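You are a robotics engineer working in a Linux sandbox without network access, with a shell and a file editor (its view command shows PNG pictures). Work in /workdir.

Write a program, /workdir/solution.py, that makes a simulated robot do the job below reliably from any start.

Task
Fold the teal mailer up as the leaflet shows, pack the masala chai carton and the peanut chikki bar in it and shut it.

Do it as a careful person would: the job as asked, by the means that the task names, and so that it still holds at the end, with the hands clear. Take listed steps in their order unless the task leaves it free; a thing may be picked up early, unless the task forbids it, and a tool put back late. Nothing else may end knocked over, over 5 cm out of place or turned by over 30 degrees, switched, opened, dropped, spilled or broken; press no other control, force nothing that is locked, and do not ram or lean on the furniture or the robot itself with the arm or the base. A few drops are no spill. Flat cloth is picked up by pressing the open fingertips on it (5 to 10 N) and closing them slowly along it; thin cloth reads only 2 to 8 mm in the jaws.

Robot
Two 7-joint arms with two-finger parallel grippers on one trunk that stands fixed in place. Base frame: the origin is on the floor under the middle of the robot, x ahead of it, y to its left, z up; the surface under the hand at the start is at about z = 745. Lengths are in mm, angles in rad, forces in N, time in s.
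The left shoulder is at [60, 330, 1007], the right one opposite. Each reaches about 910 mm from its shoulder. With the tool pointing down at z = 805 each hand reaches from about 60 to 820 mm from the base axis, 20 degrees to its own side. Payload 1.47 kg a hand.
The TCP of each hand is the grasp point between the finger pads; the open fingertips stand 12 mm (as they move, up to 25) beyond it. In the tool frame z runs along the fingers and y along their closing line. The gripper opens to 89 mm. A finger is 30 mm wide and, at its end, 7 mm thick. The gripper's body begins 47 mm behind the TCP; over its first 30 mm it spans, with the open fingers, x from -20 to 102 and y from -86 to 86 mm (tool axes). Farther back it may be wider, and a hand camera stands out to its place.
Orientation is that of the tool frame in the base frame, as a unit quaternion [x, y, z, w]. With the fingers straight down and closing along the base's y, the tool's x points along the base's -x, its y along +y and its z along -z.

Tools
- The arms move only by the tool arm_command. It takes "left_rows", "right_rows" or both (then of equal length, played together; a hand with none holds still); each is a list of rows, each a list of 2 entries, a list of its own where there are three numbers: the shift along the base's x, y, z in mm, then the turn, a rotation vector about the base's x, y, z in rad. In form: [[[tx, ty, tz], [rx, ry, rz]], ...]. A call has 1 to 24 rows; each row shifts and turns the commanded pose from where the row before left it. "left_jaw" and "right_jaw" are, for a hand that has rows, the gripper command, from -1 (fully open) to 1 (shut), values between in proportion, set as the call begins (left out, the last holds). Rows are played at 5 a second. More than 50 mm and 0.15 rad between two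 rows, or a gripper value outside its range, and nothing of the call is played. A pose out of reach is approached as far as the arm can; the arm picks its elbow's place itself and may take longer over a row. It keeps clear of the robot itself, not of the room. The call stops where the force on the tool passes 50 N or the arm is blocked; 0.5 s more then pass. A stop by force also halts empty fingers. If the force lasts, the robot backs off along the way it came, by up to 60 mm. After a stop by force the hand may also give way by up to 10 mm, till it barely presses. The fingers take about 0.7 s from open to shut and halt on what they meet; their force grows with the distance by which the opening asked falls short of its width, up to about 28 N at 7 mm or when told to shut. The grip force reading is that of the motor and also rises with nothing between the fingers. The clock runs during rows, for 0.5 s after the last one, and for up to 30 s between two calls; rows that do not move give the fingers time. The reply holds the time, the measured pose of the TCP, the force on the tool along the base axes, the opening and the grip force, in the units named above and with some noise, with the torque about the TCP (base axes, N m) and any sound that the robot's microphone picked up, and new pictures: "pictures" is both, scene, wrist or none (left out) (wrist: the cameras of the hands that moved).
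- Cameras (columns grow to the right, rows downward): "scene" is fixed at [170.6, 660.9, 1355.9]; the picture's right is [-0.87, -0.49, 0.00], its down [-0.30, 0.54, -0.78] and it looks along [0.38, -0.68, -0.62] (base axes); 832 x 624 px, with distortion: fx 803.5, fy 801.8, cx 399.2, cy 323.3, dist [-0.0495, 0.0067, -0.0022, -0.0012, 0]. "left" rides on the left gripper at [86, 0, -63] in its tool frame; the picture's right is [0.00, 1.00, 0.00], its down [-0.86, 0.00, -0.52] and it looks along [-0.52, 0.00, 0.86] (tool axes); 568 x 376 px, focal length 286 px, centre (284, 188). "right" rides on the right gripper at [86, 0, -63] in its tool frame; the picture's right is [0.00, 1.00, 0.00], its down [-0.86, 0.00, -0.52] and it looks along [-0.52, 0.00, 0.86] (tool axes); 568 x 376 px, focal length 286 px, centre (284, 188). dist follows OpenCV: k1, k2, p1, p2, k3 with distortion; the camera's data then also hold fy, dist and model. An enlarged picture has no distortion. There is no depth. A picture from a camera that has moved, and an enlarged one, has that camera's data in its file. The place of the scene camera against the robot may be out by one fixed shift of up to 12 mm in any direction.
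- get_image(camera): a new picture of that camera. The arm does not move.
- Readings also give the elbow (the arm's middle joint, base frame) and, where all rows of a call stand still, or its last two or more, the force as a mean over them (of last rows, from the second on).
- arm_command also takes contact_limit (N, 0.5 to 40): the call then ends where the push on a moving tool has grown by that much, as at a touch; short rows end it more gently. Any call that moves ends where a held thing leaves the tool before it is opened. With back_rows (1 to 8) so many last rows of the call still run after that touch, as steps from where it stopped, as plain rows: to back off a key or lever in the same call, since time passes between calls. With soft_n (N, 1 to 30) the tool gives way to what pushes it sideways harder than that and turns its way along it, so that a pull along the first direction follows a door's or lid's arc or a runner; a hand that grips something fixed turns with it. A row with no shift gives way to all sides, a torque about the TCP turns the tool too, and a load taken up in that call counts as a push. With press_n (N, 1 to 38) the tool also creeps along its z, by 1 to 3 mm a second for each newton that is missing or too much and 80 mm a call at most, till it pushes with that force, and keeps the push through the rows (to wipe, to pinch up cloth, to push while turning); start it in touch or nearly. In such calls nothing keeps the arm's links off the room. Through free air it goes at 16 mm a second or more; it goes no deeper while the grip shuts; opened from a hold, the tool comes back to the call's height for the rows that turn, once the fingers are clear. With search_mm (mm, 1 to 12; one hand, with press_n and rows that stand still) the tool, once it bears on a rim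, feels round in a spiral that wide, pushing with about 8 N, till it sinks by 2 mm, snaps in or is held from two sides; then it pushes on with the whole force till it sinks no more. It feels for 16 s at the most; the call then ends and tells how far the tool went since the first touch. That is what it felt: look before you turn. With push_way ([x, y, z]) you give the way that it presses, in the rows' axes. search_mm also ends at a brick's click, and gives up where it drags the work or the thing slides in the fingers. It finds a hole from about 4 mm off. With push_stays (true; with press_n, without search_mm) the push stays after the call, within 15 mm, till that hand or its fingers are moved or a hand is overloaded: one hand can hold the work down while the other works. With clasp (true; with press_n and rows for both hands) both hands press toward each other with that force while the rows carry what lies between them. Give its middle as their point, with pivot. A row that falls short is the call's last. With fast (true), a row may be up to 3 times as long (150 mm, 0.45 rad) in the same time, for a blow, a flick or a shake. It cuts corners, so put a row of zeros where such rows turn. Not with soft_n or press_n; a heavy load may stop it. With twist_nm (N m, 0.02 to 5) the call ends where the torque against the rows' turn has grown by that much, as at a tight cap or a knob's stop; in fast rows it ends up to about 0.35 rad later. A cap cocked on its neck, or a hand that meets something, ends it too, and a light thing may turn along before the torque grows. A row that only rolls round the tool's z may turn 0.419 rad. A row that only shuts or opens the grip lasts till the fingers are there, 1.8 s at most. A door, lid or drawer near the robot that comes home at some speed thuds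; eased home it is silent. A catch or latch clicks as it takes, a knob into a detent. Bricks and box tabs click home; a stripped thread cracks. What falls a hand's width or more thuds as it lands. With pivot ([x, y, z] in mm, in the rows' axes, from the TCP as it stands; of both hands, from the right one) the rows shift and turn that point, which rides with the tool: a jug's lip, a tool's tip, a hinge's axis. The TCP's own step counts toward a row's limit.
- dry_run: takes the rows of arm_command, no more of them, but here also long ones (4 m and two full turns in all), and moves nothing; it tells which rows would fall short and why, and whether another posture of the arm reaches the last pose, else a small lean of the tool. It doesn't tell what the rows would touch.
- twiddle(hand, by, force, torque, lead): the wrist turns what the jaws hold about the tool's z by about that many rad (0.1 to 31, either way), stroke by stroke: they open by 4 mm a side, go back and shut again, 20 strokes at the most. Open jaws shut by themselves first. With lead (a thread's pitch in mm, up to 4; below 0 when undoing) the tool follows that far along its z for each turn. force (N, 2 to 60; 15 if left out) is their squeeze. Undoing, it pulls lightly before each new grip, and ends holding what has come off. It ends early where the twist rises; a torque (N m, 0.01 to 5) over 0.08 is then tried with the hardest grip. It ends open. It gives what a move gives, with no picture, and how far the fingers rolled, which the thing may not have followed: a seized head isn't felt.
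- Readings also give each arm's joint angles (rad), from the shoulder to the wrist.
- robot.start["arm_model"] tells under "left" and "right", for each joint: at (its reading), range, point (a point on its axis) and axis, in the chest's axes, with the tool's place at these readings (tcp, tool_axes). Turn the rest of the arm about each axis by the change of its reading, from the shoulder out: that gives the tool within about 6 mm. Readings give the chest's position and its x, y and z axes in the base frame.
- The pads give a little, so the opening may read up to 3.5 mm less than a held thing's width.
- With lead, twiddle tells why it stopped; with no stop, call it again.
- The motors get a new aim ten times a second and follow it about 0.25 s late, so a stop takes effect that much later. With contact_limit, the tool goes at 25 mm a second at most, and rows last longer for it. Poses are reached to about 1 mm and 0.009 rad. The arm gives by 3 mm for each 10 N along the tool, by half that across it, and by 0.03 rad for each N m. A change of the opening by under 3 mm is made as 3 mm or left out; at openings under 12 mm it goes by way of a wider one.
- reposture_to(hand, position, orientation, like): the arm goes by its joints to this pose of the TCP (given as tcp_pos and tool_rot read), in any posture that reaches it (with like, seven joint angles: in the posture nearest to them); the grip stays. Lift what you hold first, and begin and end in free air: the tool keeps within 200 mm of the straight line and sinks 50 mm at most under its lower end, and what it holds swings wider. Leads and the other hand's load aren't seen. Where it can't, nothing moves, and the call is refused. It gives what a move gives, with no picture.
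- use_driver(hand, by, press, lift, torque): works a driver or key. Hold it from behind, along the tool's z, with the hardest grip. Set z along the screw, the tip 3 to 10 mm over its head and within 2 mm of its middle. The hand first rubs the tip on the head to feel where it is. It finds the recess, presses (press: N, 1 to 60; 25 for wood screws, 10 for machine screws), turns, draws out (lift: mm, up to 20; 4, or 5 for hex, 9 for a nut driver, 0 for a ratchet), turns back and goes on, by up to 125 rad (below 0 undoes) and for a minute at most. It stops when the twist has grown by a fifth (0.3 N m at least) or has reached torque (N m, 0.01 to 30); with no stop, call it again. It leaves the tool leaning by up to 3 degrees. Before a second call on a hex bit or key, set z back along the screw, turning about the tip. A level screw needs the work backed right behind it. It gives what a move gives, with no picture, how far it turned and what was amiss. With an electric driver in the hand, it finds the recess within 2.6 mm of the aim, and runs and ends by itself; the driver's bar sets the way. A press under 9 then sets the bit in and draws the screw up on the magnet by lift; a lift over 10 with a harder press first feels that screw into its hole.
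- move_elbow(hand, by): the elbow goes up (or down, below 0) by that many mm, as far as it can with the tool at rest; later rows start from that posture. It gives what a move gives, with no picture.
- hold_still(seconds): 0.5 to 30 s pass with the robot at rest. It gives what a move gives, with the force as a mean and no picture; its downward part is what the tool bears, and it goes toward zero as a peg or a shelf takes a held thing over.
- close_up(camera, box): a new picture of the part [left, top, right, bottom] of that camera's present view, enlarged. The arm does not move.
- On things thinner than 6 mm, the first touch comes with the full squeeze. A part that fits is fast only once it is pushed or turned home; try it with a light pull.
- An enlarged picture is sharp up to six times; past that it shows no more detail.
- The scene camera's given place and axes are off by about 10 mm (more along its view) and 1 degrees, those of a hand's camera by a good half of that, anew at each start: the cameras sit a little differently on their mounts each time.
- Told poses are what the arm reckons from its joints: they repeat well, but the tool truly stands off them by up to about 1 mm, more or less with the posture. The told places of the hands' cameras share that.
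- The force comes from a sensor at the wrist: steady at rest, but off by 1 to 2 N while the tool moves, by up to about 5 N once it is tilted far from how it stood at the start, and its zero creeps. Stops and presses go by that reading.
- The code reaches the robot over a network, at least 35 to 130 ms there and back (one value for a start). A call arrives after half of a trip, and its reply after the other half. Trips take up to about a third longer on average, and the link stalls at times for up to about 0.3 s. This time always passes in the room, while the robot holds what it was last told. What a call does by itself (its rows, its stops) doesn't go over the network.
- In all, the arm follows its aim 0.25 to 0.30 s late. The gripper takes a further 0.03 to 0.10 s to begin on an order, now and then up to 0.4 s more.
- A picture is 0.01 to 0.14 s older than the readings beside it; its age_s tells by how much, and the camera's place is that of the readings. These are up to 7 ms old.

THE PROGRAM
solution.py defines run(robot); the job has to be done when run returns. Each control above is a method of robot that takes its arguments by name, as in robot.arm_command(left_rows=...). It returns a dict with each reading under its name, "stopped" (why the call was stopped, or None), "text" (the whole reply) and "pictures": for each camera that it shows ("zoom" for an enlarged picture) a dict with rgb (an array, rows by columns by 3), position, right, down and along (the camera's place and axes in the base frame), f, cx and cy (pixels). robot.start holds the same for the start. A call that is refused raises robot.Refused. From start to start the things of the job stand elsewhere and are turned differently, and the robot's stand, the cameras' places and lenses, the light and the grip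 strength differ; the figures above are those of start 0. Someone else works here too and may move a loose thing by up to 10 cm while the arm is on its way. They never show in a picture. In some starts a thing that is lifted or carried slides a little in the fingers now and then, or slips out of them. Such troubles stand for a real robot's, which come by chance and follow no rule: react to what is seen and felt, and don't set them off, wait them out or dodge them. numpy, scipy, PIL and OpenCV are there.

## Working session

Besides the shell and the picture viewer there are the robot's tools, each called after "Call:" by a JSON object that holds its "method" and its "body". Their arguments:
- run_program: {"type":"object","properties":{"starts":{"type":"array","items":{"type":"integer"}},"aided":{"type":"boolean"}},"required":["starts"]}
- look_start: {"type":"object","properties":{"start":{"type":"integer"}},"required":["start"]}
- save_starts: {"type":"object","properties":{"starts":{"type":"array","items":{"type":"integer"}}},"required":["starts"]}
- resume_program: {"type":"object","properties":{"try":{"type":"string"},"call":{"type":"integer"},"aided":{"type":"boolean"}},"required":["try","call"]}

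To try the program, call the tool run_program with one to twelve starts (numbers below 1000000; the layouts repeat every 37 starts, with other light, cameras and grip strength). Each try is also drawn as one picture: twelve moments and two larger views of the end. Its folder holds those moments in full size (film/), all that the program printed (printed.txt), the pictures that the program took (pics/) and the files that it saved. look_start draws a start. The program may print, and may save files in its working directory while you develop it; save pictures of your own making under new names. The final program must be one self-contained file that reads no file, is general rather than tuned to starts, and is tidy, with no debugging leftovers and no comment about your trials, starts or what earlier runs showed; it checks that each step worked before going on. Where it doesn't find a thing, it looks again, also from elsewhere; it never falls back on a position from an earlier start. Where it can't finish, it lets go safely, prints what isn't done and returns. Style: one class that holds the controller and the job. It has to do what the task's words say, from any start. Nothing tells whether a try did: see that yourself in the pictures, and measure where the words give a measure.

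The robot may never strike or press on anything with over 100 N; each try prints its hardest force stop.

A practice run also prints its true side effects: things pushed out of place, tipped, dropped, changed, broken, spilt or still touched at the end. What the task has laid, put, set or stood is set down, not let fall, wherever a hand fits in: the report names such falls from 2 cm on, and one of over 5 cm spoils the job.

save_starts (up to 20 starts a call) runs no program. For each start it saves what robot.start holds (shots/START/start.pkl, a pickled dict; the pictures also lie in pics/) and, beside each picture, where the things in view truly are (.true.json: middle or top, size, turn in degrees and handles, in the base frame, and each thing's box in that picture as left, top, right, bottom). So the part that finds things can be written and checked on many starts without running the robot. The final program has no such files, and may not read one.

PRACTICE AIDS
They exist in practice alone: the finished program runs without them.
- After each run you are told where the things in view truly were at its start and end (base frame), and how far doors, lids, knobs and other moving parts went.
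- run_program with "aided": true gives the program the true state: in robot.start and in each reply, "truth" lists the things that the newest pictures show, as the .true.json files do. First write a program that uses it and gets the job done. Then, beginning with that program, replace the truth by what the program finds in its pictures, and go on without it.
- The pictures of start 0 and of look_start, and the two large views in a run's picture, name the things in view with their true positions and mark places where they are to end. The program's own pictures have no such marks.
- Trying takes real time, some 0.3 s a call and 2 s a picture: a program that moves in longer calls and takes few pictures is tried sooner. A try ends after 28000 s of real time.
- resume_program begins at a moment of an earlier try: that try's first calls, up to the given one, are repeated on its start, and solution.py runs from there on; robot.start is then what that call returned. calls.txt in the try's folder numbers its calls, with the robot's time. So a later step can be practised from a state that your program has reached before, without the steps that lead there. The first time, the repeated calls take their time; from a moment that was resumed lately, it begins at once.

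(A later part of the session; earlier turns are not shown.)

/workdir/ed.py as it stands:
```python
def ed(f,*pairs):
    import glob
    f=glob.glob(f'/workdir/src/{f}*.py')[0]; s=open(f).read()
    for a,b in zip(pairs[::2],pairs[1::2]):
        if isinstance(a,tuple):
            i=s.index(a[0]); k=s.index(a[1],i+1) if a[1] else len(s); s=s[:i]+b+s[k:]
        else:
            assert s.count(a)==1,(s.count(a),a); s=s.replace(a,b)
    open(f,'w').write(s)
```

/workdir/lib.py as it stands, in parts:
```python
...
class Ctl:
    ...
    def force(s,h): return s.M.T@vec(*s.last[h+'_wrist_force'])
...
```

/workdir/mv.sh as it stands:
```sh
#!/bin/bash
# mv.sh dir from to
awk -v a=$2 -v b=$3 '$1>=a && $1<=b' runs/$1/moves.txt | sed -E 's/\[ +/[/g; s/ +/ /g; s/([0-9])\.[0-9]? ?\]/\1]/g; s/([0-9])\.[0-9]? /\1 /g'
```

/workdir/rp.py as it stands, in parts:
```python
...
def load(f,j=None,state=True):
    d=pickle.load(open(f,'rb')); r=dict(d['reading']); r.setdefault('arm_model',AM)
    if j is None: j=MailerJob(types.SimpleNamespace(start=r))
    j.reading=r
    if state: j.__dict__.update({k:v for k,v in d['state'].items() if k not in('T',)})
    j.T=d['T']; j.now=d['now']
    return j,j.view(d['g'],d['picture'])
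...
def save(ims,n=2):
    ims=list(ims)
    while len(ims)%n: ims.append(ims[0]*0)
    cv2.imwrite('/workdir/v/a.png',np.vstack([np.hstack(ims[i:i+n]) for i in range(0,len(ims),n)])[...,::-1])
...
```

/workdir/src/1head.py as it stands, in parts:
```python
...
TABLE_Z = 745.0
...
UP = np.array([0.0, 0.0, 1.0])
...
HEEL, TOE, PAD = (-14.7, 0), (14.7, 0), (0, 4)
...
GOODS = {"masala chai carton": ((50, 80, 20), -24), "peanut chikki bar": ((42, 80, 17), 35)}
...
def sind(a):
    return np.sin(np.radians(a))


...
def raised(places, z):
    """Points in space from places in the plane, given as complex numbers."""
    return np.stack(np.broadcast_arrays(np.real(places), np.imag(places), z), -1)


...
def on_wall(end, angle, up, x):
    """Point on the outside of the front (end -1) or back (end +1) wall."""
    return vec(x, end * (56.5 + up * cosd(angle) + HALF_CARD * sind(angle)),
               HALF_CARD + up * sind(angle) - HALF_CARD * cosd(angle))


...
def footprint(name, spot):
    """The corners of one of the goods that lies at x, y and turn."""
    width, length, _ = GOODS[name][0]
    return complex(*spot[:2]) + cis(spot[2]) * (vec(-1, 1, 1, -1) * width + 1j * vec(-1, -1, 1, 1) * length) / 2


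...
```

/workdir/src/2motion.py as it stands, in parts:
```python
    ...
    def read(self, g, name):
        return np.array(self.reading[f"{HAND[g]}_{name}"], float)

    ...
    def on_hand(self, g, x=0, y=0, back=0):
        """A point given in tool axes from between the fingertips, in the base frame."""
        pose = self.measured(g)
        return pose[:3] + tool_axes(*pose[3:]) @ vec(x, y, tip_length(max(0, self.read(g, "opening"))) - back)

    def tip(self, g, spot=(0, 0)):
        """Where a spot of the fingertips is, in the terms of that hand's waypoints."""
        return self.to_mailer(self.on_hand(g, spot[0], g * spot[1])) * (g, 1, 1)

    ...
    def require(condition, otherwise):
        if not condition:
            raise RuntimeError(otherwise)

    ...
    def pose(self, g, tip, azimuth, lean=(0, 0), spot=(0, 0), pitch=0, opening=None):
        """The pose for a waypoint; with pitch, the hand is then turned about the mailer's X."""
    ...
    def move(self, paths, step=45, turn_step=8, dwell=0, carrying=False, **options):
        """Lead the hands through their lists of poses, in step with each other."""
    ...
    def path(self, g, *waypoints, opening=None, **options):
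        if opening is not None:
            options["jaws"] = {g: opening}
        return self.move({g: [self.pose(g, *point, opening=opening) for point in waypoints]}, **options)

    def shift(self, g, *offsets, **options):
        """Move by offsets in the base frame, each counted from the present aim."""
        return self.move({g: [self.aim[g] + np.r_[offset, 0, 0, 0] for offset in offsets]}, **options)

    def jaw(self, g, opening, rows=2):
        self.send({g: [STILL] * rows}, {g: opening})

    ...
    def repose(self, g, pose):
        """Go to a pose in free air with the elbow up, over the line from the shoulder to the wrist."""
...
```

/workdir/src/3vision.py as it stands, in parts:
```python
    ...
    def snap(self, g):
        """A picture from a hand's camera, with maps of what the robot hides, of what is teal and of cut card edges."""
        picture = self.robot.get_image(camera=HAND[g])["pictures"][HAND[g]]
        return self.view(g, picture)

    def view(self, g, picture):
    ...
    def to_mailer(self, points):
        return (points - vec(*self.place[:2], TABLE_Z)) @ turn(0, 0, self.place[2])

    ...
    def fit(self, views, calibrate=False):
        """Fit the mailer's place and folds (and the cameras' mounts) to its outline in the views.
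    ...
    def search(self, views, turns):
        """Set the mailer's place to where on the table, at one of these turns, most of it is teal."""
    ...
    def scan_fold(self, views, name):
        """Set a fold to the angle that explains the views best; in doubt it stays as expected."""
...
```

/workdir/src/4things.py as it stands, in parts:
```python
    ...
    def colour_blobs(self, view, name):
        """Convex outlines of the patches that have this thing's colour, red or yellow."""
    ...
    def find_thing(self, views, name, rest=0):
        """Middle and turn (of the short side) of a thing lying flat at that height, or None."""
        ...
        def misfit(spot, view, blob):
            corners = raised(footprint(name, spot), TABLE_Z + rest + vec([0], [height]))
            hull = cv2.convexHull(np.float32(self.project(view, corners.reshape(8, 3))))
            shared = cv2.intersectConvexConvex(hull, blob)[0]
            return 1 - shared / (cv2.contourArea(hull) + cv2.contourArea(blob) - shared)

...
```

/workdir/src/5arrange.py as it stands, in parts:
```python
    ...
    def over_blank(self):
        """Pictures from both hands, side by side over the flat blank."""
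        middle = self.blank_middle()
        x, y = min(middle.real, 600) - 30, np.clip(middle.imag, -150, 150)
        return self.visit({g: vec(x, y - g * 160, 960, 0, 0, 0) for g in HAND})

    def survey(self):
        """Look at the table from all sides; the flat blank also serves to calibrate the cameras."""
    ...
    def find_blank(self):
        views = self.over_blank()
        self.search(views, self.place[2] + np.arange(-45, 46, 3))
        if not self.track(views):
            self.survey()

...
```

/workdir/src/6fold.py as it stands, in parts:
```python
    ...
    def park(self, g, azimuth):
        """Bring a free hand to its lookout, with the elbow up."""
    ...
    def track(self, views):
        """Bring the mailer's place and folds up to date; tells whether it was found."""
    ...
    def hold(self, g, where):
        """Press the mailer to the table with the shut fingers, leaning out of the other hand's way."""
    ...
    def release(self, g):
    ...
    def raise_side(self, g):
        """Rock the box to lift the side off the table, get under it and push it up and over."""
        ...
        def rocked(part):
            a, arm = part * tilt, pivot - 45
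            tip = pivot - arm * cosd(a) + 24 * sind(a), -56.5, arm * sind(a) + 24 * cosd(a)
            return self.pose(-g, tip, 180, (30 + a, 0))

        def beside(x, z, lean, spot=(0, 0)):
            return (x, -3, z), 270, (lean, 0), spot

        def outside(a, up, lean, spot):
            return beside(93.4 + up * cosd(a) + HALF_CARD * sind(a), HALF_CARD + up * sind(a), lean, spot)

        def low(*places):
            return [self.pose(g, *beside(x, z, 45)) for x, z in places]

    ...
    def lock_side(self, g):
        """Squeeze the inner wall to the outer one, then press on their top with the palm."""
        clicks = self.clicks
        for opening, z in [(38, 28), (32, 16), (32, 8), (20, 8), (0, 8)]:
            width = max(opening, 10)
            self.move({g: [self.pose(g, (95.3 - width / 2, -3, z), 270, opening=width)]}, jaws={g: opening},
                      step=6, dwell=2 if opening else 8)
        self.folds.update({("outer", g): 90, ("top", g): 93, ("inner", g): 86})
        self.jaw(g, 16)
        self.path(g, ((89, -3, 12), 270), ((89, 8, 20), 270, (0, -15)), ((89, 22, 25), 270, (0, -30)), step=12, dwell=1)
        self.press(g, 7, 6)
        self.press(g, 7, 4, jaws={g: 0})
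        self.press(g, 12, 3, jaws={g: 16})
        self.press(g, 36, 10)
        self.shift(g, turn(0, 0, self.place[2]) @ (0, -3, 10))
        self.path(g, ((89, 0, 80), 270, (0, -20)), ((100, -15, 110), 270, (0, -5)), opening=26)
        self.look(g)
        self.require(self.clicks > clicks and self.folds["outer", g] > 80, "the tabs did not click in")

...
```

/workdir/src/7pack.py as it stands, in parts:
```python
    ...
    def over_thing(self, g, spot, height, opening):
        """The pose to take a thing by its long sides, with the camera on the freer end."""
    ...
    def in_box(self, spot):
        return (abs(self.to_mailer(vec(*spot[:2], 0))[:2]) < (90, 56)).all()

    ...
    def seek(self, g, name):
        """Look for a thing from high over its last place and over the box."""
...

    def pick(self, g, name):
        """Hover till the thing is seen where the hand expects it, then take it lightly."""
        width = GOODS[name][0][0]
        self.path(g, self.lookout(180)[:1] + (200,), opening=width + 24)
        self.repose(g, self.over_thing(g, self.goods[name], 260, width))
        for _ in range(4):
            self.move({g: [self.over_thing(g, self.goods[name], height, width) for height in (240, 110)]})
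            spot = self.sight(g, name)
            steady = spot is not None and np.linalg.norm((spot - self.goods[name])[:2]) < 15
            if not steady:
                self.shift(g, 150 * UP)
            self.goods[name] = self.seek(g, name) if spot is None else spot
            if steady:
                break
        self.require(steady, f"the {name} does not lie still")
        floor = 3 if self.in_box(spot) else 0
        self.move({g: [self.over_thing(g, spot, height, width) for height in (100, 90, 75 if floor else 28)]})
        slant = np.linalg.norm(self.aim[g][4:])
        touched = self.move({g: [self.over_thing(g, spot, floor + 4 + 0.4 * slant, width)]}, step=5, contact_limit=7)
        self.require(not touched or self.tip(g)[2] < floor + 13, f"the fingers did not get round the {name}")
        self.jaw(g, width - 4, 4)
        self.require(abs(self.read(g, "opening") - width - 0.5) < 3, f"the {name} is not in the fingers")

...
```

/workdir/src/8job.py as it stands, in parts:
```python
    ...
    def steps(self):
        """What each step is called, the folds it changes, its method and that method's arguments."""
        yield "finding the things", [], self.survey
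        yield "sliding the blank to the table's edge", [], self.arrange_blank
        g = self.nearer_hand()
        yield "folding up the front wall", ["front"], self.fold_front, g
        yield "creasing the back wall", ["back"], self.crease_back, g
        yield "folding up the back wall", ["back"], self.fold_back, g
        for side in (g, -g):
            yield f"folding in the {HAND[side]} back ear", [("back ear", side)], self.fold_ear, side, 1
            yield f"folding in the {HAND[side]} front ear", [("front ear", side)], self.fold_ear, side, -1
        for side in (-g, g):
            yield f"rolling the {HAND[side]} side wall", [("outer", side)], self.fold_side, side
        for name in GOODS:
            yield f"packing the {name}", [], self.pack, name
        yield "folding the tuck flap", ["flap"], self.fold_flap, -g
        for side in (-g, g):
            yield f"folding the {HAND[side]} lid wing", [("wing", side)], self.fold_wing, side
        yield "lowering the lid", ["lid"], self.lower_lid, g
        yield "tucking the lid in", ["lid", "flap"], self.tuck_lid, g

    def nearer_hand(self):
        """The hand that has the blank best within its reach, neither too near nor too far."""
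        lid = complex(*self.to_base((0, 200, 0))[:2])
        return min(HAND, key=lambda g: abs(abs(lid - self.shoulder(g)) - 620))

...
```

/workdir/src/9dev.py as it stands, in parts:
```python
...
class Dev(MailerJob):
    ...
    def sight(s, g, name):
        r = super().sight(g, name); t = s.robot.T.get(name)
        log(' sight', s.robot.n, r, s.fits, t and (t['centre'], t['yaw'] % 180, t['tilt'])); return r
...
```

```bash
cd /workdir && ./mv.sh 060_start3 121 150; echo; ./mv.sh 060_start11 121 150; grep -n "!" runs/060_start3/log.txt | head; grep -n "!" runs/060_start11/log.txt | head -5; grep -h "S.* 9 \|look 12[0-9]" runs/060_start{19,21}/log.txt | cut -c1-170
```

```text
121 246 pinch 770 r[44 -58 24] F[0 0 0] w40 l[142 -65 234] F[0 -0 0] w0.0
122 248 pinch 773 r[44 -56 24] F[0 0 0] w2 l[142 -65 234] F[0 -0 -0] w0.0
123 253 straighten_back 905 r[44 -56 24] F[-0 -0 0] w3 l[100 56 130] F[-0 1 0] w0.0
124 255 straighten_back 907 r[44 -56 24] F[-0 0 0] w2 l[200 -0 139] F[0 0 0] w0.0
125 258 park 708 r[44 -56 24] F[0 0 0] w3 l[137 -66 235] F[0 -0 -0] w0.0
127 260 raise_side 929 r[44 -56 24] F[-0 0 0] w2 l[235 -2 139] F[-0 0 0] w0.0
128 261 raise_side 930 r[50 -55 49] F[-0 0 0] w2 l[239 -3 27] F[-0 -0 -0] w0.0
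129 264 raise_side 931 r[44 -56 25] F[0 0 1] w2 l[199 -3 41] F[-0 -0 -0] w0.0
130 267 raise_side 933 r[44 -56 24] F[1 0 0] w2 l[128 -3 106] F[-0 0 -0] w0.0
131 268 raise_side 936 r[44 -55 24] F[0 0 0] w2 l[144 -3 98] F[-0 -0 -0] w46.1
132 272 raise_side 937 r[44 -56 24] F[-0 0 0] w2 l[74 -3 63] F[-0 -1 2] w46.4
133 273 raise_side 939 r[43 -56 24] F[-0 0 -1] w3 l[73 -3 38] F[0 -0 2] w46.4
134 274 lock_side 946 r[44 -56 24] F[0 0 -0] w2 l[76 -3 28] F[-0 0 1] w36.4
135 276 lock_side 946 r[43 -55 24] F[-1 0 -0] w3 l[79 -3 15] F[0 -0 1] w32.4
136 276 lock_side 946 r[43 -55 24] F[-0 0 -0] w2 l[79 -3 15] F[-0 -1 0] w32.8
137 278 lock_side 946 r[43 -55 24] F[0 0 0] w2 l[79 -2 8] F[-0 -0 0] w32.8
138 279 lock_side 946 r[44 -56 24] F[2 -0 -0] w2 l[85 -3 7] F[-2 0 0] w18.0
139 282 lock_side 946 r[43 -56 24] F[1 -0 -0] w2 l[90 -3 7] F[-1 0 0] w9.2
140 283 lock_side 949 r[43 -55 24] F[-1 0 0] w3 l[90 -3 7] F[1 0 -0] w16.4
141 285 lock_side 950 r[43 -56 24] F[-1 0 0] w2 l[89 21 23] F[0 -0 0] w16.4
142 287 lock_side 951 r[43 -56 24] F[-0 0 -0] w2 l[88 21 19] F[-0 -1 6] w16.4
143 288 lock_side 952 r[44 -56 24] F[1 -0 -0] w2 l[90 21 19] F[-2 -0 1] w9.2
144 290 lock_side 953 r[44 -56 24] F[2 0 -1] w2 l[87 21 18] F[-5 -3 16] w16.4
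145 293 lock_side 954 r[44 -56 24] F[2 0 -1] w2 l[86 20 16] F[-10 -7 35] w16.4
146 293 lock_side 955 r[43 -56 24] F[1 -1 0] w3 l[88 19 19] F[-1 1 3] w16.4
147 295 lock_side 956 r[44 -56 24] F[0 0 0] w2 l[102 -14 102] F[0 -0 0] w25.6
148 296 park 708 r[43 -56 24] F[-0 0 0] w3 l[137 -67 234] F[-0 -0 -0] w0.0
149 298 repose 329 r[44 -56 24] F[-0 0 0] w3 l[137 -67 235] F[-0 0 -0] w0.0

121 241 pinch 770 r[46 -59 23] F[0 -0 0] w40 l[143 -67 235] F[0 0 0] w0.0
122 242 pinch 773 r[45 -57 23] F[-0 -0 0] w2 l[143 -67 235] F[0 0 0] w0.0
123 248 straighten_back 905 r[45 -57 23] F[-0 -1 -0] w3 l[100 56 130] F[-0 0 1] w0.0
124 250 straighten_back 907 r[45 -56 23] F[-0 -0 0] w3 l[199 -0 140] F[0 -0 0] w0.0
125 252 park 708 r[45 -56 23] F[-0 -0 0] w3 l[137 -68 234] F[0 0 0] w0.0
126 254 repose 329 r[45 -56 24] F[-0 0 0] w3 l[136 -67 235] F[0 0 0] w0.0
128 257 raise_side 929 r[45 -56 24] F[-0 -0 -0] w2 l[235 -2 140] F[-0 -0 0] w0.0
129 259 raise_side 930 r[51 -57 47] F[-0 -0 -0] w3 l[239 -3 28] F[0 -0 0] w0.0
130 261 raise_side 931 r[45 -57 23] F[0 -0 0] w2 l[199 -2 43] F[-0 -1 0] w0.0
131 263 raise_side 933 r[45 -57 23] F[0 -0 0] w2 l[128 -2 108] F[-0 -0 0] w0.0
132 264 raise_side 936 r[45 -57 23] F[0 -0 -0] w2 l[146 -2 99] F[-0 0 0] w45.6
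133 267 raise_side 937 r[45 -57 23] F[-0 -0 -1] w2 l[75 -2 64] F[0 -0 3] w46.0
134 269 raise_side 939 r[45 -57 23] F[-0 -0 -0] w3 l[74 -2 38] F[0 -0 2] w46.0
135 270 lock_side 946 r[45 -57 23] F[-0 -0 -0] w2 l[76 -2 28] F[1 0 2] w37.9
136 272 lock_side 946 r[45 -57 23] F[-1 -0 -0] w2 l[80 -2 16] F[1 0 1] w32.4
137 273 lock_side 946 r[45 -57 23] F[-1 -0 -0] w3 l[80 -2 8] F[1 0 1] w32.4
138 274 lock_side 946 r[44 -57 23] F[-3 -0 -0] w3 l[84 -2 8] F[3 0 1] w22.3
139 277 lock_side 946 r[44 -57 23] F[-2 -0 -0] w3 l[90 -2 9] F[3 -0 2] w9.2
140 278 lock_side 949 r[45 -57 23] F[-0 -0 -0] w3 l[91 -2 8] F[1 0 0] w15.6
141 280 lock_side 950 r[45 -57 23] F[-0 -0 0] w3 l[90 22 25] F[0 0 0] w15.6
142 281 lock_side 951 r[46 -57 23] F[0 0 -0] w3 l[88 23 17] F[-0 -0 7] w15.6
143 283 lock_side 952 r[45 -57 23] F[-0 1 -1] w3 l[88 22 18] F[0 -1 5] w9.6
144 284 lock_side 953 r[45 -57 23] F[-0 0 -0] w3 l[88 22 17] F[0 -2 11] w16.3
145 287 lock_side 954 r[45 -57 23] F[0 1 -2] w2 l[86 22 15] F[-5 -8 35] w16.3
146 288 lock_side 955 r[45 -57 23] F[-0 0 -1] w2 l[88 23 16] F[0 3 14] w16.3
147 289 lock_side 956 r[45 -57 23] F[-0 -0 -0] w2 l[102 -14 94] F[0 0 0] w26.4
148 291 park 708 r[45 -57 23] F[0 -0 -0] w2 l[137 -67 234] F[0 0 0] w0.0
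149 293 repose 329 r[45 -57 23] F[0 0 -0] w2 l[137 -67 235] F[0 0 0] w0.0
12:   ! 61 ['right hand out of reach, approached as far as the arm can: row 9 (row 9: joint 7 at its end (1 is at the shoulder); short by 8.0 mm and 0.0 rad)']
13:   ! 62 ['right hand out of reach, approached as far as the arm can: row 4 (row 4: the arm is stretched; short by 24.0 mm and 0.0 rad)']
30:   ! 135 ['stopped in row 4 (left hand): the held thing left the tool; the commanded pose is now the measured one']
36:   ! 176 ['stopped in row 4 (left hand): the held thing left the tool; the commanded pose is now the measured one']
37:   ! 179 ['stopped in row 3 (left hand): the held thing left the tool; the commanded pose is now the measured one']
38:   ! 180 ['stopped in row 5 (left hand): the force on the tool passed its limit at 53 N (the readings are from after the stop); the commanded pose is now the measured one']
43:   ! 209 ['stopped in row 4 (left hand): the held thing left the tool; the commanded pose is now the measured one']
44:   ! 210 ['stopped in row 4 (left hand): the force on the tool passed its limit at 53 N (the readings are from after the stop); the commanded pose is now the measured one']
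49:   ! 237 ['stopped in row 4 (left hand): the held thing left the tool; the commanded pose is now the measured one']
50:   ! 240 ['stopped in row 4 (left hand): the held thing left the tool; the commanded pose is now the measured one']
28:   ! 142 ['heard: click, click']
33:   ! 175 ['heard: click, click']
46:   ! 222 ['stopped in row 15 (right hand): the force on the tool passed its limit at 50 N (the readings are from after the stop); the commanded pose is now the measured one']
STEP 9 rolling the left side wall call 115 t 229.0
 look 121 r ok 0.85 [0.3 0.4 0.1] [ 533.9 -118.3  260.9] err [-0.1 -1.   0.1  0. ] F=83/81 B=81/nan rfe=96/90 lO=-1/-0
 look 128 l ok 0.87 [0.4 0.4 0.2] [ 533.6 -118.1  260.7] err [0.9 0.5 0.3 0. ] F=90/90 B=83/83 rfe=96/90 lO=0/0
 look 123 r ok 0.93 [0.4 0.3 0.2] [505.7  97.  276.4] err [-1.   0.4  0.6  0. ] F=84/81 B=79/78 rbe=0/-7
STEP 9 rolling the right side wall call 137 t 266.3
```

```bash
cd /workdir && cp -r src src_060 && cat > e1.py <<'E'
from ed import ed
ed('1', ('# Where a hand presses', '# Width, length'), '''# Where a hand presses the mailer to the table: place, play, azimuth, outward lean, fingertip spot, force.
HOLDS = {
    "blank": ((30, 30, 3), 14, 90, 33, PAD, 20),
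    "back wall": ((70, 88, 3), 12, 90, 33, PAD, 22),
    "side wall": ((162, 10, 3), 20, 90, 33, PAD, 30),
    "floor": ((35, 0, 3), 12, 0, 30, TOE, 28),
    "rim": ((87, -20, 68), 5, 0, 15, HEEL, 22),
}

''')
ed('6', ('    def track(', '    def push_way'), '''    def track(self, views):
        """Bring the mailer's place and folds up to date; tells whether it was found about as expected."""
        place, folds = self.place.copy(), dict(self.folds)
        self.fit(views)
        self.folds.update(folds)
        for name in self.in_work:
            self.scan_fold(views, name)
        if self.fit(views):
            return True
        self.place, self.folds = place, folds
        return False

    def find(self, views):
        """Track the mailer; if it is not where it was, search the views for it."""
        if self.track(views):
            return True
        place = self.place.copy()
        self.search(views, place[2] + np.arange(-60, 61, 3))
        if self.track(views):
            return True
        self.place = place
        return False

    def stays(self, g):
        """Whether the hand's camera sees the mailer where it was."""
        place = self.place.copy()
        return self.find([self.snap(g)]) and np.linalg.norm(self.place - place) < 8

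    def look(self, g, azimuth=255):
        """Find the mailer from the lookout; failing that, from higher up and other sides."""
        self.park(g, azimuth)
        found = self.find([self.snap(g)])
        for other in (0, 90, 255):
            if not found:
                self.repose(g, self.pose(g, (150, 40 * sind(other), 330), other))
                found = self.find([self.snap(g)])
        self.require(found, "the mailer cannot be made out")
        self.park(g, azimuth)

''',
('        self.move({g: [np.r_[goal[:3], self.aim[g][3] + np.clip', '        if abs(goal[3]'),
'''        if np.linalg.norm(goal - self.aim[g]) < 15 and not self.opening[g]:
            return
        part_turn = self.aim[g][3] + np.clip(goal[3] - self.aim[g][3], -30, 30)
        self.move({g: [np.r_[goal[:3], part_turn, goal[4:]]]}, jaws={g: 0})
''',
'(x, y, z), azimuth, lean, spot, newtons = HOLDS[where]', '(x, y, z), _, azimuth, lean, spot, newtons = HOLDS[where]',
('        if self.holds.get(-g) != where:\n            self.park(g, azimuth)', '    def pinch'), '''        place, play, holding_azimuth, _, spot, _ = HOLDS[where]
        for _ in range(3):
            if self.holds.get(-g) != where:
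                if self.holds.get(g) != where:
                    self.park(g, azimuth)
                self.look(-g, holding_azimuth)
                self.hold(-g, where)
            self.look(g, azimuth)
            if np.linalg.norm(self.tip(-g, spot) - place) < play:
                return
            self.release(-g)
        raise RuntimeError("the mailer does not stay under the holding finger")

''',
'behind(142, 58, 62), behind(147, 54, 60), step=8, dwell=36)', 'behind(142, 58, 62), behind(149, 54, 60),\n                  step=8, dwell=36)',
('        if self.folds["back"] < 85:', '    def raise_side'), '''        self.look(g)
        if self.folds["back"] < 87:
            self.straighten_back(g)
        self.raise_side(g)
        self.lock_side(g)

    def straighten_back(self, g):
        """Hold the back wall upright for a while, so that its ear sinks below the side wall's top."""
        def behind(a):
            return on_wall(1, a, 130, 88), 270, (38, 0), TOE

        self.path(g, *[(tip, 270, (38, 0)) for tip in [(200, 20, 140), (195, 135, 130), (100, 135, 130)]],
                  behind(65), behind(80), step=35)
        self.path(g, behind(100), step=10, dwell=35)
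        self.path(g, behind(72), ((200, 115, 130), 270, (38, 0)), ((200, 0, 140), 270, (20, 0)))
        self.folds.update(back=87, front=90)
        self.look(g)

''',
('        self.path(g, beside(235, 140, 30))', '        self.path(g, beside(47, 52'), '''        finger = (0, 27)
        if self.folds["outer", g] > 35:
            self.path(g, beside(170, 140, 30), opening=46)
            self.path(g, *[beside(*place, (0, -23)) for place in
                           [(165, 85, 30), (150, 60, 30), (135, 45, 30), (115, 48, 28), (99, 52, 20)]], step=10)
        else:
            self.path(g, beside(235, 140, 30))
            self.move({g: low((245, 80), (250, 65), (238, 28)), -g: [rocked(0), rocked(1)]}, dwell=1)
            self.move({g: low((212, 28), (210, 30), (206, 35), (199, 42)),
                       -g: [rocked(part) for part in (1, 0.67, 0.33, 0)]}, step=8)
            self.path(g, outside(32, 108, 45, PAD), outside(45, 108, 42, PAD), outside(60, 110, 35, PAD),
                      outside(75, 112, 28, PAD), step=20)
            self.path(g, outside(77, 112, 25, finger), opening=46, step=12)
            self.path(g, *[beside(*place, finger) for place in
                           [(95, 113, 20), (80, 112, 18), (62, 100, 15), (52, 84, 10), (48, 66, 6)]], step=10)
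''',
'''        self.look(g, 0)
        self.require(self.folds["wing", g] > 80''', '''        self.look(g)
        self.require(self.folds["wing", g] > 80''',
)
ed('5', ('    def find_blank', '    def arrange_blank'), '', '''            self.find_blank()
''', '''            if not self.find(self.over_blank()):
                self.survey()
''')
E
python3 e1.py; sed -n '/def raise_side/,/def lock_side/p' src/6fold.py; ./mv.sh 060_start3 169 182
```

```text
    def raise_side(self, g):
        """Rock the box to lift the side off the table, get under it and push it up and over."""
        pivot, tilt = (95, 11) if self.folds["outer", -g] > 45 else (200, 9)

        def rocked(part):
            a, arm = part * tilt, pivot - 45
            tip = pivot - arm * cosd(a) + 24 * sind(a), -56.5, arm * sind(a) + 24 * cosd(a)
            return self.pose(-g, tip, 180, (30 + a, 0))

        def beside(x, z, lean, spot=(0, 0)):
            return (x, -3, z), 270, (lean, 0), spot

        def outside(a, up, lean, spot):
            return beside(93.4 + up * cosd(a) + HALF_CARD * sind(a), HALF_CARD + up * sind(a), lean, spot)

        def low(*places):
            return [self.pose(g, *beside(x, z, 45)) for x, z in places]

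        finger = (0, 27)
        if self.folds["outer", g] > 35:
            self.path(g, beside(170, 140, 30), opening=46)
            self.path(g, *[beside(*place, (0, -23)) for place in
                           [(165, 85, 30), (150, 60, 30), (135, 45, 30), (115, 48, 28), (99, 52, 20)]], step=10)
        else:
            self.path(g, beside(235, 140, 30))
            self.move({g: low((245, 80), (250, 65), (238, 28)), -g: [rocked(0), rocked(1)]}, dwell=1)
            self.move({g: low((212, 28), (210, 30), (206, 35), (199, 42)),
                       -g: [rocked(part) for part in (1, 0.67, 0.33, 0)]}, step=8)
            self.path(g, outside(32, 108, 45, PAD), outside(45, 108, 42, PAD), outside(60, 110, 35, PAD),
                      outside(75, 112, 28, PAD), step=20)
            self.path(g, outside(77, 112, 25, finger), opening=46, step=12)
            self.path(g, *[beside(*place, finger) for place in
                           [(95, 113, 20), (80, 112, 18), (62, 100, 15), (52, 84, 10), (48, 66, 6)]], step=10)
        self.path(g, beside(47, 52, 3, finger), beside(46, 38, 0, finger), step=7)

    def lock_side(self, g):
169 336 raise_side 929 r[47 -57 23] F[0 0 0] w3 l[234 -2 139] F[0 -0 -0] w0.0
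170 338 raise_side 930 r[50 -55 47] F[-0 0 0] w2 l[237 -3 27] F[-0 0 -0] w0.0
171 341 raise_side 931 r[45 -56 23] F[-0 0 0] w3 l[198 -3 41] F[-0 -0 -0] w0.0
172 344 raise_side 933 r[45 -56 24] F[0 0 0] w3 l[127 -3 106] F[-0 -0 -0] w0.0
173 345 raise_side 936 r[45 -56 23] F[-0 0 0] w3 l[145 -3 99] F[-0 0 -0] w46.1
174 348 raise_side 937 r[46 -56 23] F[1 0 -1] w2 l[74 -2 66] F[-1 -1 6] w47.2
175 350 raise_side 939 r[44 -57 23] F[0 0 -1] w2 l[71 -1 40] F[-0 0 5] w48.4
176 352 lock_side 946 r[44 -56 22] F[-0 0 -0] w3 l[74 -1 31] F[-0 -1 3] w40.3
177 353 lock_side 946 r[44 -56 23] F[0 0 -0] w2 l[75 -1 29] F[0 -0 4] w42.5
178 355 lock_side 946 r[44 -56 23] F[-0 1 -0] w2 l[79 -1 26] F[-6 -4 29] w41.6
179 356 lock_side 946 r[45 -57 22] F[0 1 -1] w2 l[79 -0 26] F[-3 -3 9] w38.0
180 358 lock_side 946 r[45 -56 23] F[1 0 0] w2 l[78 0 27] F[-1 -2 8] w37.3
182 361 let_go 1167 r[45 -56 23] F[-0 0 0] w2 l[76 1 32] F[0 -0 3] w52.7
```

```bash
cd /workdir && cat > e2.py <<'E'
from ed import ed
ed('6', ('            self.move({g: [self.pose(g, (95.3', '        self.folds.update({("outer"'),
'''            blocked = self.move({g: [self.pose(g, (95.3 - width / 2, -3, z), 270, opening=width)]},
                                jaws={g: opening}, step=5, dwell=2 if opening else 8, contact_limit=14)
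            self.require(not blocked, "the inner wall does not go down")
''')
ed('7', ('    def pick(', None), '''    def packed(self, name):
        """Whether a thing lies in its half of the box, clear of where the tuck flap and the wings go."""
        x, y, _ = self.to_mailer(raised(footprint(name, self.goods[name]), 0)).T
        return abs(x).max() < 77 and min(x * np.sign(GOODS[name][1])) > -8 and -47 < y.min() and y.max() < 59

    def hover(self, g, name):
        """Hover over a thing till it is seen where the hand expects it."""
        width = GOODS[name][0][0]
        self.path(g, ((120, -10, 260), 255), opening=width + 24)
        self.repose(g, self.over_thing(g, self.goods[name], 260, width))
        for _ in range(4):
            self.move({g: [self.over_thing(g, self.goods[name], height, width) for height in (250, 110)]})
            spot = self.sight(g, name)
            if spot is not None and np.linalg.norm((spot - self.goods[name])[:2]) < 15:
                self.goods[name] = spot
                return
            self.shift(g, 150 * UP)
            self.goods[name] = self.seek(g, name) if spot is None else spot
        raise RuntimeError(f"the {name} does not lie still")

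    def pick(self, g, name):
        """Take the thing under the hand lightly by its long sides and lift it to just over the walls' height."""
        width, spot = GOODS[name][0][0], self.goods[name]
        floor, above, opening = (3, 75, width + 12) if self.in_box(spot) else (0, 40, width + 24)
        self.move({g: [self.over_thing(g, spot, height, width) for height in (100, 90, above)]}, jaws={g: opening})
        droop = 40 * sind(np.linalg.norm(self.aim[g][4:]))
        touched = self.move({g: [self.over_thing(g, spot, floor + 4 + 0.6 * droop, width)]}, step=3, contact_limit=7)
        self.require(not touched or self.tip(g)[2] < floor + 13, f"the fingers did not get round the {name}")
        self.jaw(g, width - 4, 4)
        self.require(abs(self.read(g, "opening") - width - 0.5) < 3, f"the {name} is not in the fingers")
        self.carry(g, name, [self.aim[g] + np.r_[height * UP, 0, 0, 0] for height in (12, 78 + droop)])

    def carry(self, g, name, poses, **options):
        stopped = self.move({g: poses}, carrying=True, **options)
        if self.read(g, "opening") < GOODS[name][0][0] - 2.5 or "held thing" in (stopped or ""):
            self.goods[name][:2] = self.on_hand(g)[:2]
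            raise RuntimeError(f"the {name} slipped out of the fingers")
        return stopped

    def bring_over_box(self, g, name):
        """Carry a thing low round the lid, while the other hand's camera watches the box."""
        x, y, height = self.tip(g)
        poses = []
        if not self.in_box(self.goods[name]):
            if y > 0:
                poses.append(np.r_[self.pose(g, (max(x, 245), min(y, 110), height), 270)[:3], self.aim[g][3:]])
                poses.append(np.r_[self.pose(g, (245, -10, height), 270)[:3], self.aim[g][3], 0, 0])
            poses.append(self.pose(g, (np.clip(x, 200, 240), min(y, 0), height), 270))
        x = abs(GOODS[name][1])
        poses.append(self.pose(g, (x, -2, height), 270))
        for _ in range(12):
            if not self.stays(-g):
                self.carry(g, name, [np.r_[self.aim[g][:2], TABLE_Z + 270, self.aim[g][3:]]])
                self.carry(g, name, [self.pose(g, (150, -25, 250), 270)])
                self.look(-g)
                poses = [self.pose(g, tip, 270) for tip in [(x, -25, 250), (x, -25, 110), (x, -2, height)]]
            if not poses:
                return
            self.carry(g, name, [poses.pop(0)])
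        raise RuntimeError("the box does not stand still")

    def pack(self, name):
        """Set a thing down on the floor of the box."""
        (width, _, _), x = GOODS[name]
        g, x = (1, x) if x > 0 else (-1, -x)
        self.park(-g, 255)
        self.look(g)
        self.hover(g, name)
        if not self.packed(name):
            self.pick(g, name)
            self.bring_over_box(g, name)
            self.sight(g, name)  #DEV
            for z, step in [(28, 4), (2, 1.2)]:
                if self.carry(g, name, [self.pose(g, (x, -2, z), 270)], step=step, contact_limit=4):
                    break
            self.require(self.tip(g)[2] < 45, f"the {name} does not go into the box")
            self.jaw(g, width + 8)
            self.path(g, ((x, -2, 100), 270), ((x, -2, 125), 270))
            self.goods[name][:2] = self.on_hand(g)[:2]
            spot = self.sight(g, name)
            self.require(spot is not None, f"the {name} is not seen in the box")
            self.goods[name] = spot
        self.move({g: [np.r_[self.pose(g, (120, -40, 150), 270)[:3], self.aim[g][3:]]]})
        self.require(self.packed(name), f"the {name} lies askew")
''')
ed('8', '''        yield "folding up the back wall"''', '''        g = self.nearer_hand()
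        yield "folding up the back wall"''')
E
python3 e2.py; grep -n "sight\|!" runs/060_start{5,11,19,21}/log.txt | cut -c1-220 | head -60
```

```text
runs/060_start5/log.txt:30:   ! 150 ['heard: click, click']
runs/060_start5/log.txt:35:   ! 183 ['heard: click, click']
runs/060_start5/log.txt:39: sight 201 [397.  400.  147.2] [[0.27, 397.03, 399.96, 147.22]] ([397.0, 399.0, 755.0], 147.0, 0)
runs/060_start5/log.txt:41: sight 208 None [] ([454.0, 40.0, 829.0], 100.0, 0)
runs/060_start5/log.txt:42: sight 212 [457.6  40.9 100.2] [[0.26, 457.64, 40.92, 100.21]] ([453.0, 39.0, 758.0], 100.0, 0)
runs/060_start5/log.txt:45: sight 221 [740.2 -52.8 101.1] [[0.28, 740.19, -52.8, 101.11]] ([741.0, -55.0, 753.0], 100.0, 0)
runs/060_start5/log.txt:47: sight 229 None [] ([465.0, -16.0, 822.0], 100.0, 13)
runs/060_start5/log.txt:48: sight 233 [468.5 -16.2 104.7] [[0.26, 468.47, -16.23, 104.71]] ([468.0, -16.0, 753.0], 104.0, 0)
runs/060_start11/log.txt:28:   ! 142 ['heard: click, click']
runs/060_start11/log.txt:33:   ! 175 ['heard: click, click']
runs/060_start11/log.txt:37: sight 193 [477.9 278.  117.2] [[0.28, 477.94, 277.99, 117.16]] ([479.0, 277.0, 755.0], 117.0, 0)
runs/060_start11/log.txt:39: sight 200 None [] ([481.0, 19.0, 829.0], 78.0, 0)
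runs/060_start11/log.txt:40: sight 204 [482.3  18.7  77. ] [[0.26, 482.3, 18.71, 77.05]] ([481.0, 19.0, 758.0], 77.0, 0)
runs/060_start11/log.txt:43: sight 213 [ 570.3 -272.6   43.7] [[0.27, 570.34, -272.62, 43.68]] ([570.0, -272.0, 753.0], 44.0, 0)
runs/060_start11/log.txt:45: sight 221 None [] ([466.0, -37.0, 828.0], 77.0, 0)
runs/060_start11/log.txt:46:   ! 222 ['stopped in row 15 (right hand): the force on the tool passed its limit at 50 N (the readings are from after the stop); the commanded pose is now the measured one']
runs/060_start11/log.txt:49: sight 233 None [] ([468.0, -36.0, 756.0], 78.0, 0)
runs/060_start11/log.txt:50: sight 244 [467.5 -37.4  78.1] [[0.24, 467.52, -37.4, 78.12]] ([468.0, -36.0, 756.0], 78.0, 0)
runs/060_start11/log.txt:53: sight 257 [469.1 -39.3  77.9] [[0.23, 469.14, -39.29, 77.91]] ([467.0, -38.0, 756.0], 78.0, 0)
runs/060_start11/log.txt:56: sight 270 [466.1 -39.7  78. ] [[0.16, 466.08, -39.68, 78.02]] ([467.0, -39.0, 756.0], 78.0, 0)
runs/060_start19/log.txt:28:   ! 143 ['heard: click, click']
runs/060_start19/log.txt:33:   ! 176 ['heard: click, click']
runs/060_start19/log.txt:37: sight 194 [593.  159.  130.2] [[0.28, 593.02, 159.0, 130.22]] ([594.0, 158.0, 755.0], 130.0, 0)
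runs/060_start19/log.txt:39: sight 201 None [] ([538.0, -92.0, 830.0], 82.0, 0)
runs/060_start19/log.txt:40: sight 205 [541.  -90.7  81.8] [[0.26, 540.99, -90.7, 81.77]] ([538.0, -92.0, 758.0], 82.0, 0)
runs/060_start19/log.txt:43: sight 213 [ 705.  -414.1   55.7] [[0.26, 704.98, -414.05, 55.72]] ([705.0, -414.0, 753.0], 56.0, 0)
runs/060_start19/log.txt:45: sight 220 None [] ([528.0, -149.0, 828.0], 82.0, 0)
runs/060_start19/log.txt:46: sight 224 [ 531.  -150.3   81.9] [[0.23, 531.04, -150.31, 81.95]] ([528.0, -149.0, 756.0], 82.0, 0)
runs/060_start21/log.txt:29:   ! 166 ['heard: click, click']
runs/060_start21/log.txt:34:   ! 197 ['heard: click, click']
runs/060_start21/log.txt:38: sight 215 [780.9 436.6  28.8] [[0.27, 780.93, 436.57, 28.8]] ([781.0, 437.0, 755.0], 29.0, 0)
runs/060_start21/log.txt:40: sight 223 None [] ([504.0, 122.0, 827.0], 96.0, 11)
runs/060_start21/log.txt:41: sight 227 None [] ([514.0, 137.0, 770.0], 106.0, 90)
```

```bash
cd /workdir && cat > t10.py <<'E'
from rp import *
ims=[]
for d,n,name in [('060_start11',233,1),('060_start11',244,1),('060_start11',270,1),('060_start19',224,1)]:
    j,v=load(f'runs/{d}/v{n}.pkl'); name=list(GOODS)[name]
    im=np.uint8(v['rgb']).copy()
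    for b in j.colour_blobs(v,name): cv2.polylines(im,[np.int32(b)],True,(255,0,255),1)
    print(j.find_thing([v],name),j.fits,j.tip(v['g']),j.aim[v['g']]); ims.append(im)
save(ims)
E
python3 t10.py
```

```text
None [] [240.2 149.6 114.9] [ 570.3 -272.6  878.8  -46.3    0.     0. ]
[469.2 -37.3  77.4] [[0.23, 469.24, -37.32, 77.38]] [ 32.4  -3.4 114.5] [467.1 -36.5 878.8 167.5   0.    0. ]
[467.9 -40.3  78.4] [[0.14, 467.87, -40.26, 78.37]] [ 30.7  -0.3 113.8] [469.1 -39.3 878.8 167.9   0.    0. ]
[ 531.6 -150.5   81.9] [[0.23, 531.63, -150.52, 81.95]] [ 35.   -3.  124.9] [ 527.9 -149.9  892.7  171.7   -0.    -0. ]
```

View /workdir/v/a.png

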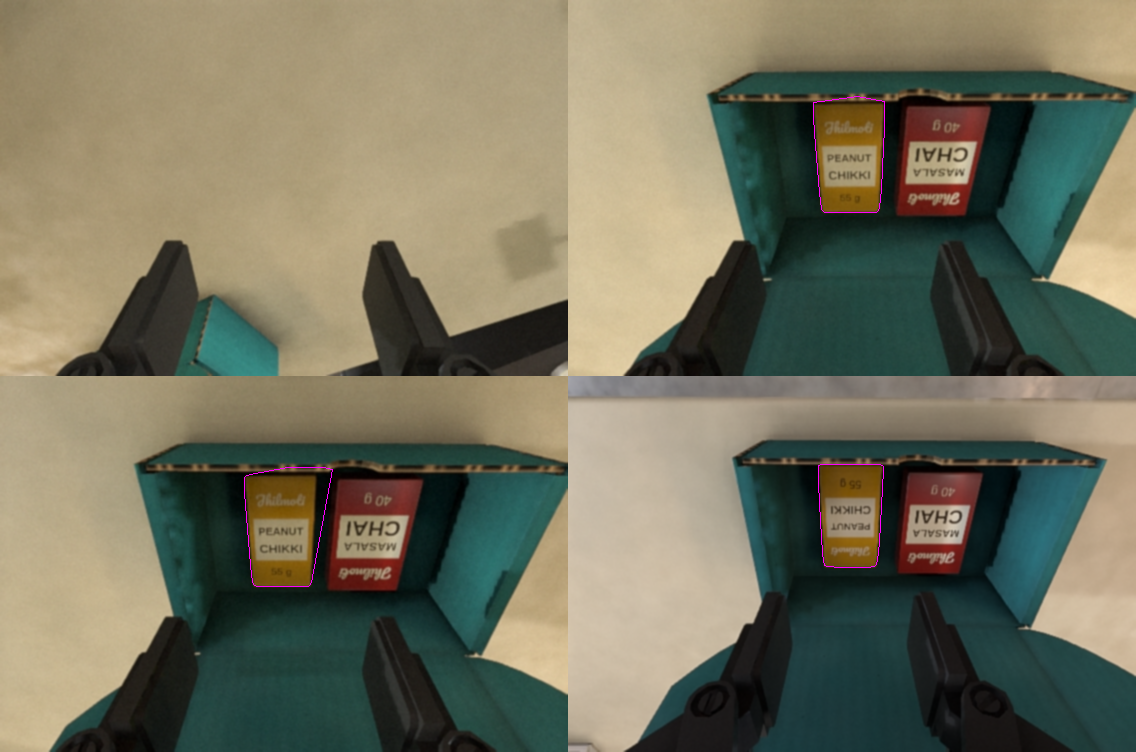

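```bash
cd /workdir && cat > e3.py <<'E'
from ed import ed
ed('4', ('        outlines = cv2.findContours', '    def find_thing'), '''        hulls = []
        for outline in cv2.findContours(mask, cv2.RETR_EXTERNAL, cv2.CHAIN_APPROX_SIMPLE)[0]:
            if cv2.contourArea(outline) > 150:
                patch = cv2.fillPoly(np.zeros_like(mask), [outline], 1)
                body = cv2.dilate(cv2.erode(patch, np.ones((7, 7))), np.ones((13, 13))) & patch
                if body.sum() > 150:
                    hulls.append(np.float32(cv2.convexHull(cv2.findNonZero(body))[:, 0]))
        return hulls

''')
ed('7', '((x, -2, 125), 270))', '((x, 12, 130), 270))')
E
python3 e3.py; python3 t10.py; cat > t11.py <<'E'
from rp import *
ims=[]
j=None
for f in sorted(glob.glob('runs/060_start21/v*.pkl'))[:10]:
    j,v=load(f,j,False); name=list(GOODS)[0]
    im=np.uint8(v['rgb']).copy()
    for b in j.colour_blobs(v,name): cv2.polylines(im,[np.int32(b)],True,(255,0,255),1)
    print(f,j.find_thing([v],name),j.fits)
    if v['g']<0: ims.append(im)
save(ims[:4])
E
python3 t11.py
```

```text
None [] [240.2 149.6 114.9] [ 570.3 -272.6  878.8  -46.3    0.     0. ]
[469.2 -37.3  77.4] [[0.24, 469.25, -37.3, 77.38]] [ 32.4  -3.4 114.5] [467.1 -36.5 878.8 167.5   0.    0. ]
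[468.  -40.2  78. ] [[0.22, 467.99, -40.25, 78.02]] [ 30.7  -0.3 113.8] [469.1 -39.3 878.8 167.9   0.    0. ]
[ 531.6 -150.5   81.9] [[0.23, 531.63, -150.52, 81.95]] [ 35.   -3.  124.9] [ 527.9 -149.9  892.7  171.7   -0.    -0. ]
runs/060_start21/v005.pkl None []
runs/060_start21/v006.pkl None []
runs/060_start21/v008.pkl None []
runs/060_start21/v009.pkl None []
runs/060_start21/v011.pkl None []
runs/060_start21/v012.pkl None []
runs/060_start21/v014.pkl None []
runs/060_start21/v015.pkl None []
runs/060_start21/v017.pkl None []
runs/060_start21/v018.pkl None []
```

View /workdir/v/a.png

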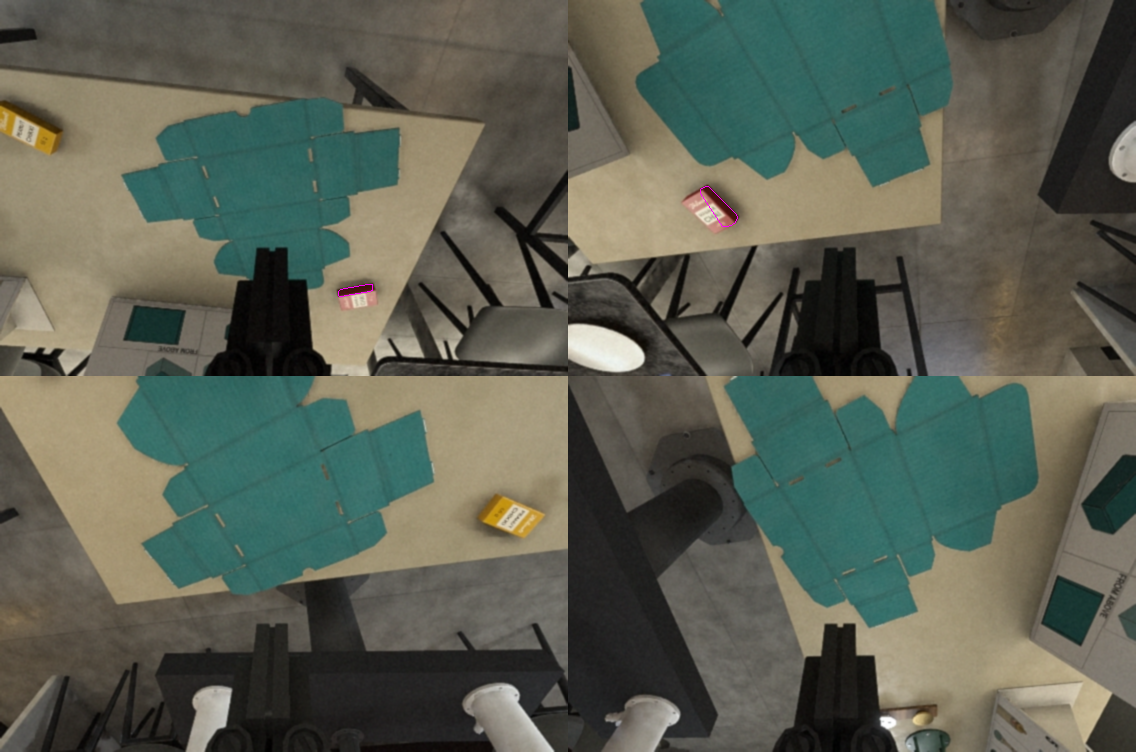

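```bash
cd /workdir && cat > e4.py <<'E'
from ed import ed
ed('4', ('    def colour_blobs', '        mask = cv2.morphologyEx(np.uint8(mask)'), '''    def colour_blobs(self, view, name, vivid):
        """Convex outlines of the patches that have this thing's colour, red or yellow, at least so vividly."""
        red, green, blue = np.moveaxis(view["rgb"], 2, 0)
        if name == "masala chai carton":
            mask = (red > (1 + 0.45 * vivid) * green + 8) & (green - blue < 0.3 * (red - blue))
        else:
            mask = (red > (1.3 + 0.8 * vivid) * blue + 8) & (green - blue > 0.4 * (red - blue)) & (red > 1.05 * green)
''',
'blobs = [(view, blob) for view in views for blob in self.colour_blobs(view, name)]',
'''blobs = [(view, blob) for view in views for vivid in (0.4, 1, 1.7)
                 for blob in self.colour_blobs(view, name, vivid)]''',
'''            simplex = first''', '''            if misfit(first, view, blob) > 0.6:
                continue
            simplex = first''',
'support = sum(max(0, 0.3 - misfit(result.x, *pair)) for pair in blobs)', 'support = sum(max(0, 0.3 - misfit(result.x, *pair)) ** 3 for pair in blobs)',
'np.round(sorted(spots)[::-1], 2).tolist()', '[[round(s[0] ** (1 / 3), 2), *np.round(s[1:]).tolist()] for s in sorted(spots)[::-1][:3]]')
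E
python3 e4.py; cat > t11.py <<'E'
from rp import *
seen=set()
for d in sorted(glob.glob('runs/05[5-9]*')+glob.glob('runs/06*'))[::-1]:
    st=d.split('_')[1]
    fs=sorted(glob.glob(d+'/v*.pkl'))
    if st in seen or not fs or int(fs[0][-7:-4])>8: continue
    seen.add(st); j=None; V=[]
    for f in fs[:10]:
        j,v=load(f,j,False); V.append(v)
    try: j.mount=pickle.load(open(d+'/s01.pkl','rb'))['mount']
    except: pass
    for name in GOODS:
        T=j.T[name]; t=time.time(); r=j.find_thing(V,name); t=time.time()-t
        e=lambda r: None if r is None else np.r_[r[:2]-T['centre'][:2],(r[2]-T['yaw']+90)%180-90]
        print(st,name[:6],e(r),j.fits[0][0] if j.fits else 0,f'{t:.1f}s',[(lambda x:'-' if x is None else int(np.linalg.norm(x)))(e(j.find_thing([v],name))) for v in V])
E
OMP_NUM_THREADS=1 python3 t11.py
```

```text
start5 masala [0.8 0.1 0.1] 0.57 0.2s ['-', 0, '-', 1, '-', 1, 1, '-', '-', 1]
start5 peanut [0.1 1.2 0.1] 0.39 0.3s [620, 1, 621, '-', '-', '-', 0, 1, '-', '-']
start3 masala [-0.3 -0.5 -0.3] 0.59 0.1s ['-', 0, '-', 0, '-', 0, '-', '-', '-', 0]
start3 peanut [-0.7  1.3 -0.3] 0.61 0.5s [0, 1, '-', '-', 1, 2, 0, '-', 2, '-']
start21 masala [ 0.6 -0.5  3. ] 0.27 0.1s ['-', 3, '-', 3, '-', '-', '-', '-', '-', '-']
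start21 peanut [ 0.1 -0.5  0. ] 0.59 0.4s [1, 2, 0, '-', 0, 0, 0, '-', 0, '-']
start19 masala [ 0.3 -0.   0.9] 0.61 0.2s [0, 1, '-', 0, 1, 0, '-', 1, '-', 0]
start19 peanut [-0.3  0.8  0.2] 0.31 0.1s [434, '-', 0, '-', '-', '-', '-', '-', '-', '-']
start11 masala [-1.4  0.3  0.4] 0.62 0.2s ['-', 1, '-', 1, '-', 2, '-', 1, '-', 1]
start11 peanut [-0.2 -0.2 -0.1] 0.5 0.3s [1, '-', 0, '-', 0, '-', 0, '-', 2, '-']
start9 masala [ 0.8 -1.9 -0.7] 0.59 0.1s ['-', 1, '-', 2, '-', 2, 2, '-', '-', 2]
start9 peanut [  98.9 -255.4   42.5] 0.8 0.4s [1, 1, 603, '-', 277, 1, 0, '-', 0, '-']
```

```bash
cd /workdir && cat > t12.py <<'E'
from rp import *
ims=[]
for d,i in [('060_start5',0),('060_start19',0),('060_start19',2),('058_start9',2),('058_start9',4),('060_start19',6)]:
    j,v=load(sorted(glob.glob(f'runs/{d}/v*.pkl'))[i]); name=list(GOODS)[1]
    im=np.uint8(v['rgb']).copy()
    for k,c in zip((.4,1,1.7),[(255,0,255),(0,255,0),(0,0,255)]):
        for b in j.colour_blobs(v,name,k): cv2.polylines(im,[np.int32(b)],True,c,1)
    print(j.find_thing([v],name),j.fits); ims.append(im)
save(ims)
E
python3 t12.py
```

```text
[ 655. -671.   35.] [[0.14, 655.0, -671.0, 35.0], [0.12, 652.0, -665.0, 31.0]]
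None []
[ 699.8 -402.9   56. ] [[0.28, 700.0, -403.0, 56.0], [0.26, 701.0, -404.0, 54.0], [0.23, 702.0, -404.0, 52.0]]
[ 657.6 -663.1   12.6] [[0.18, 658.0, -663.0, 13.0]]
[591.  -64.9 108. ] [[0.36, 591.0, -65.0, 108.0], [0.35, 592.0, -65.0, 108.0], [0.34, 590.0, -64.0, 108.0]]
None []
```

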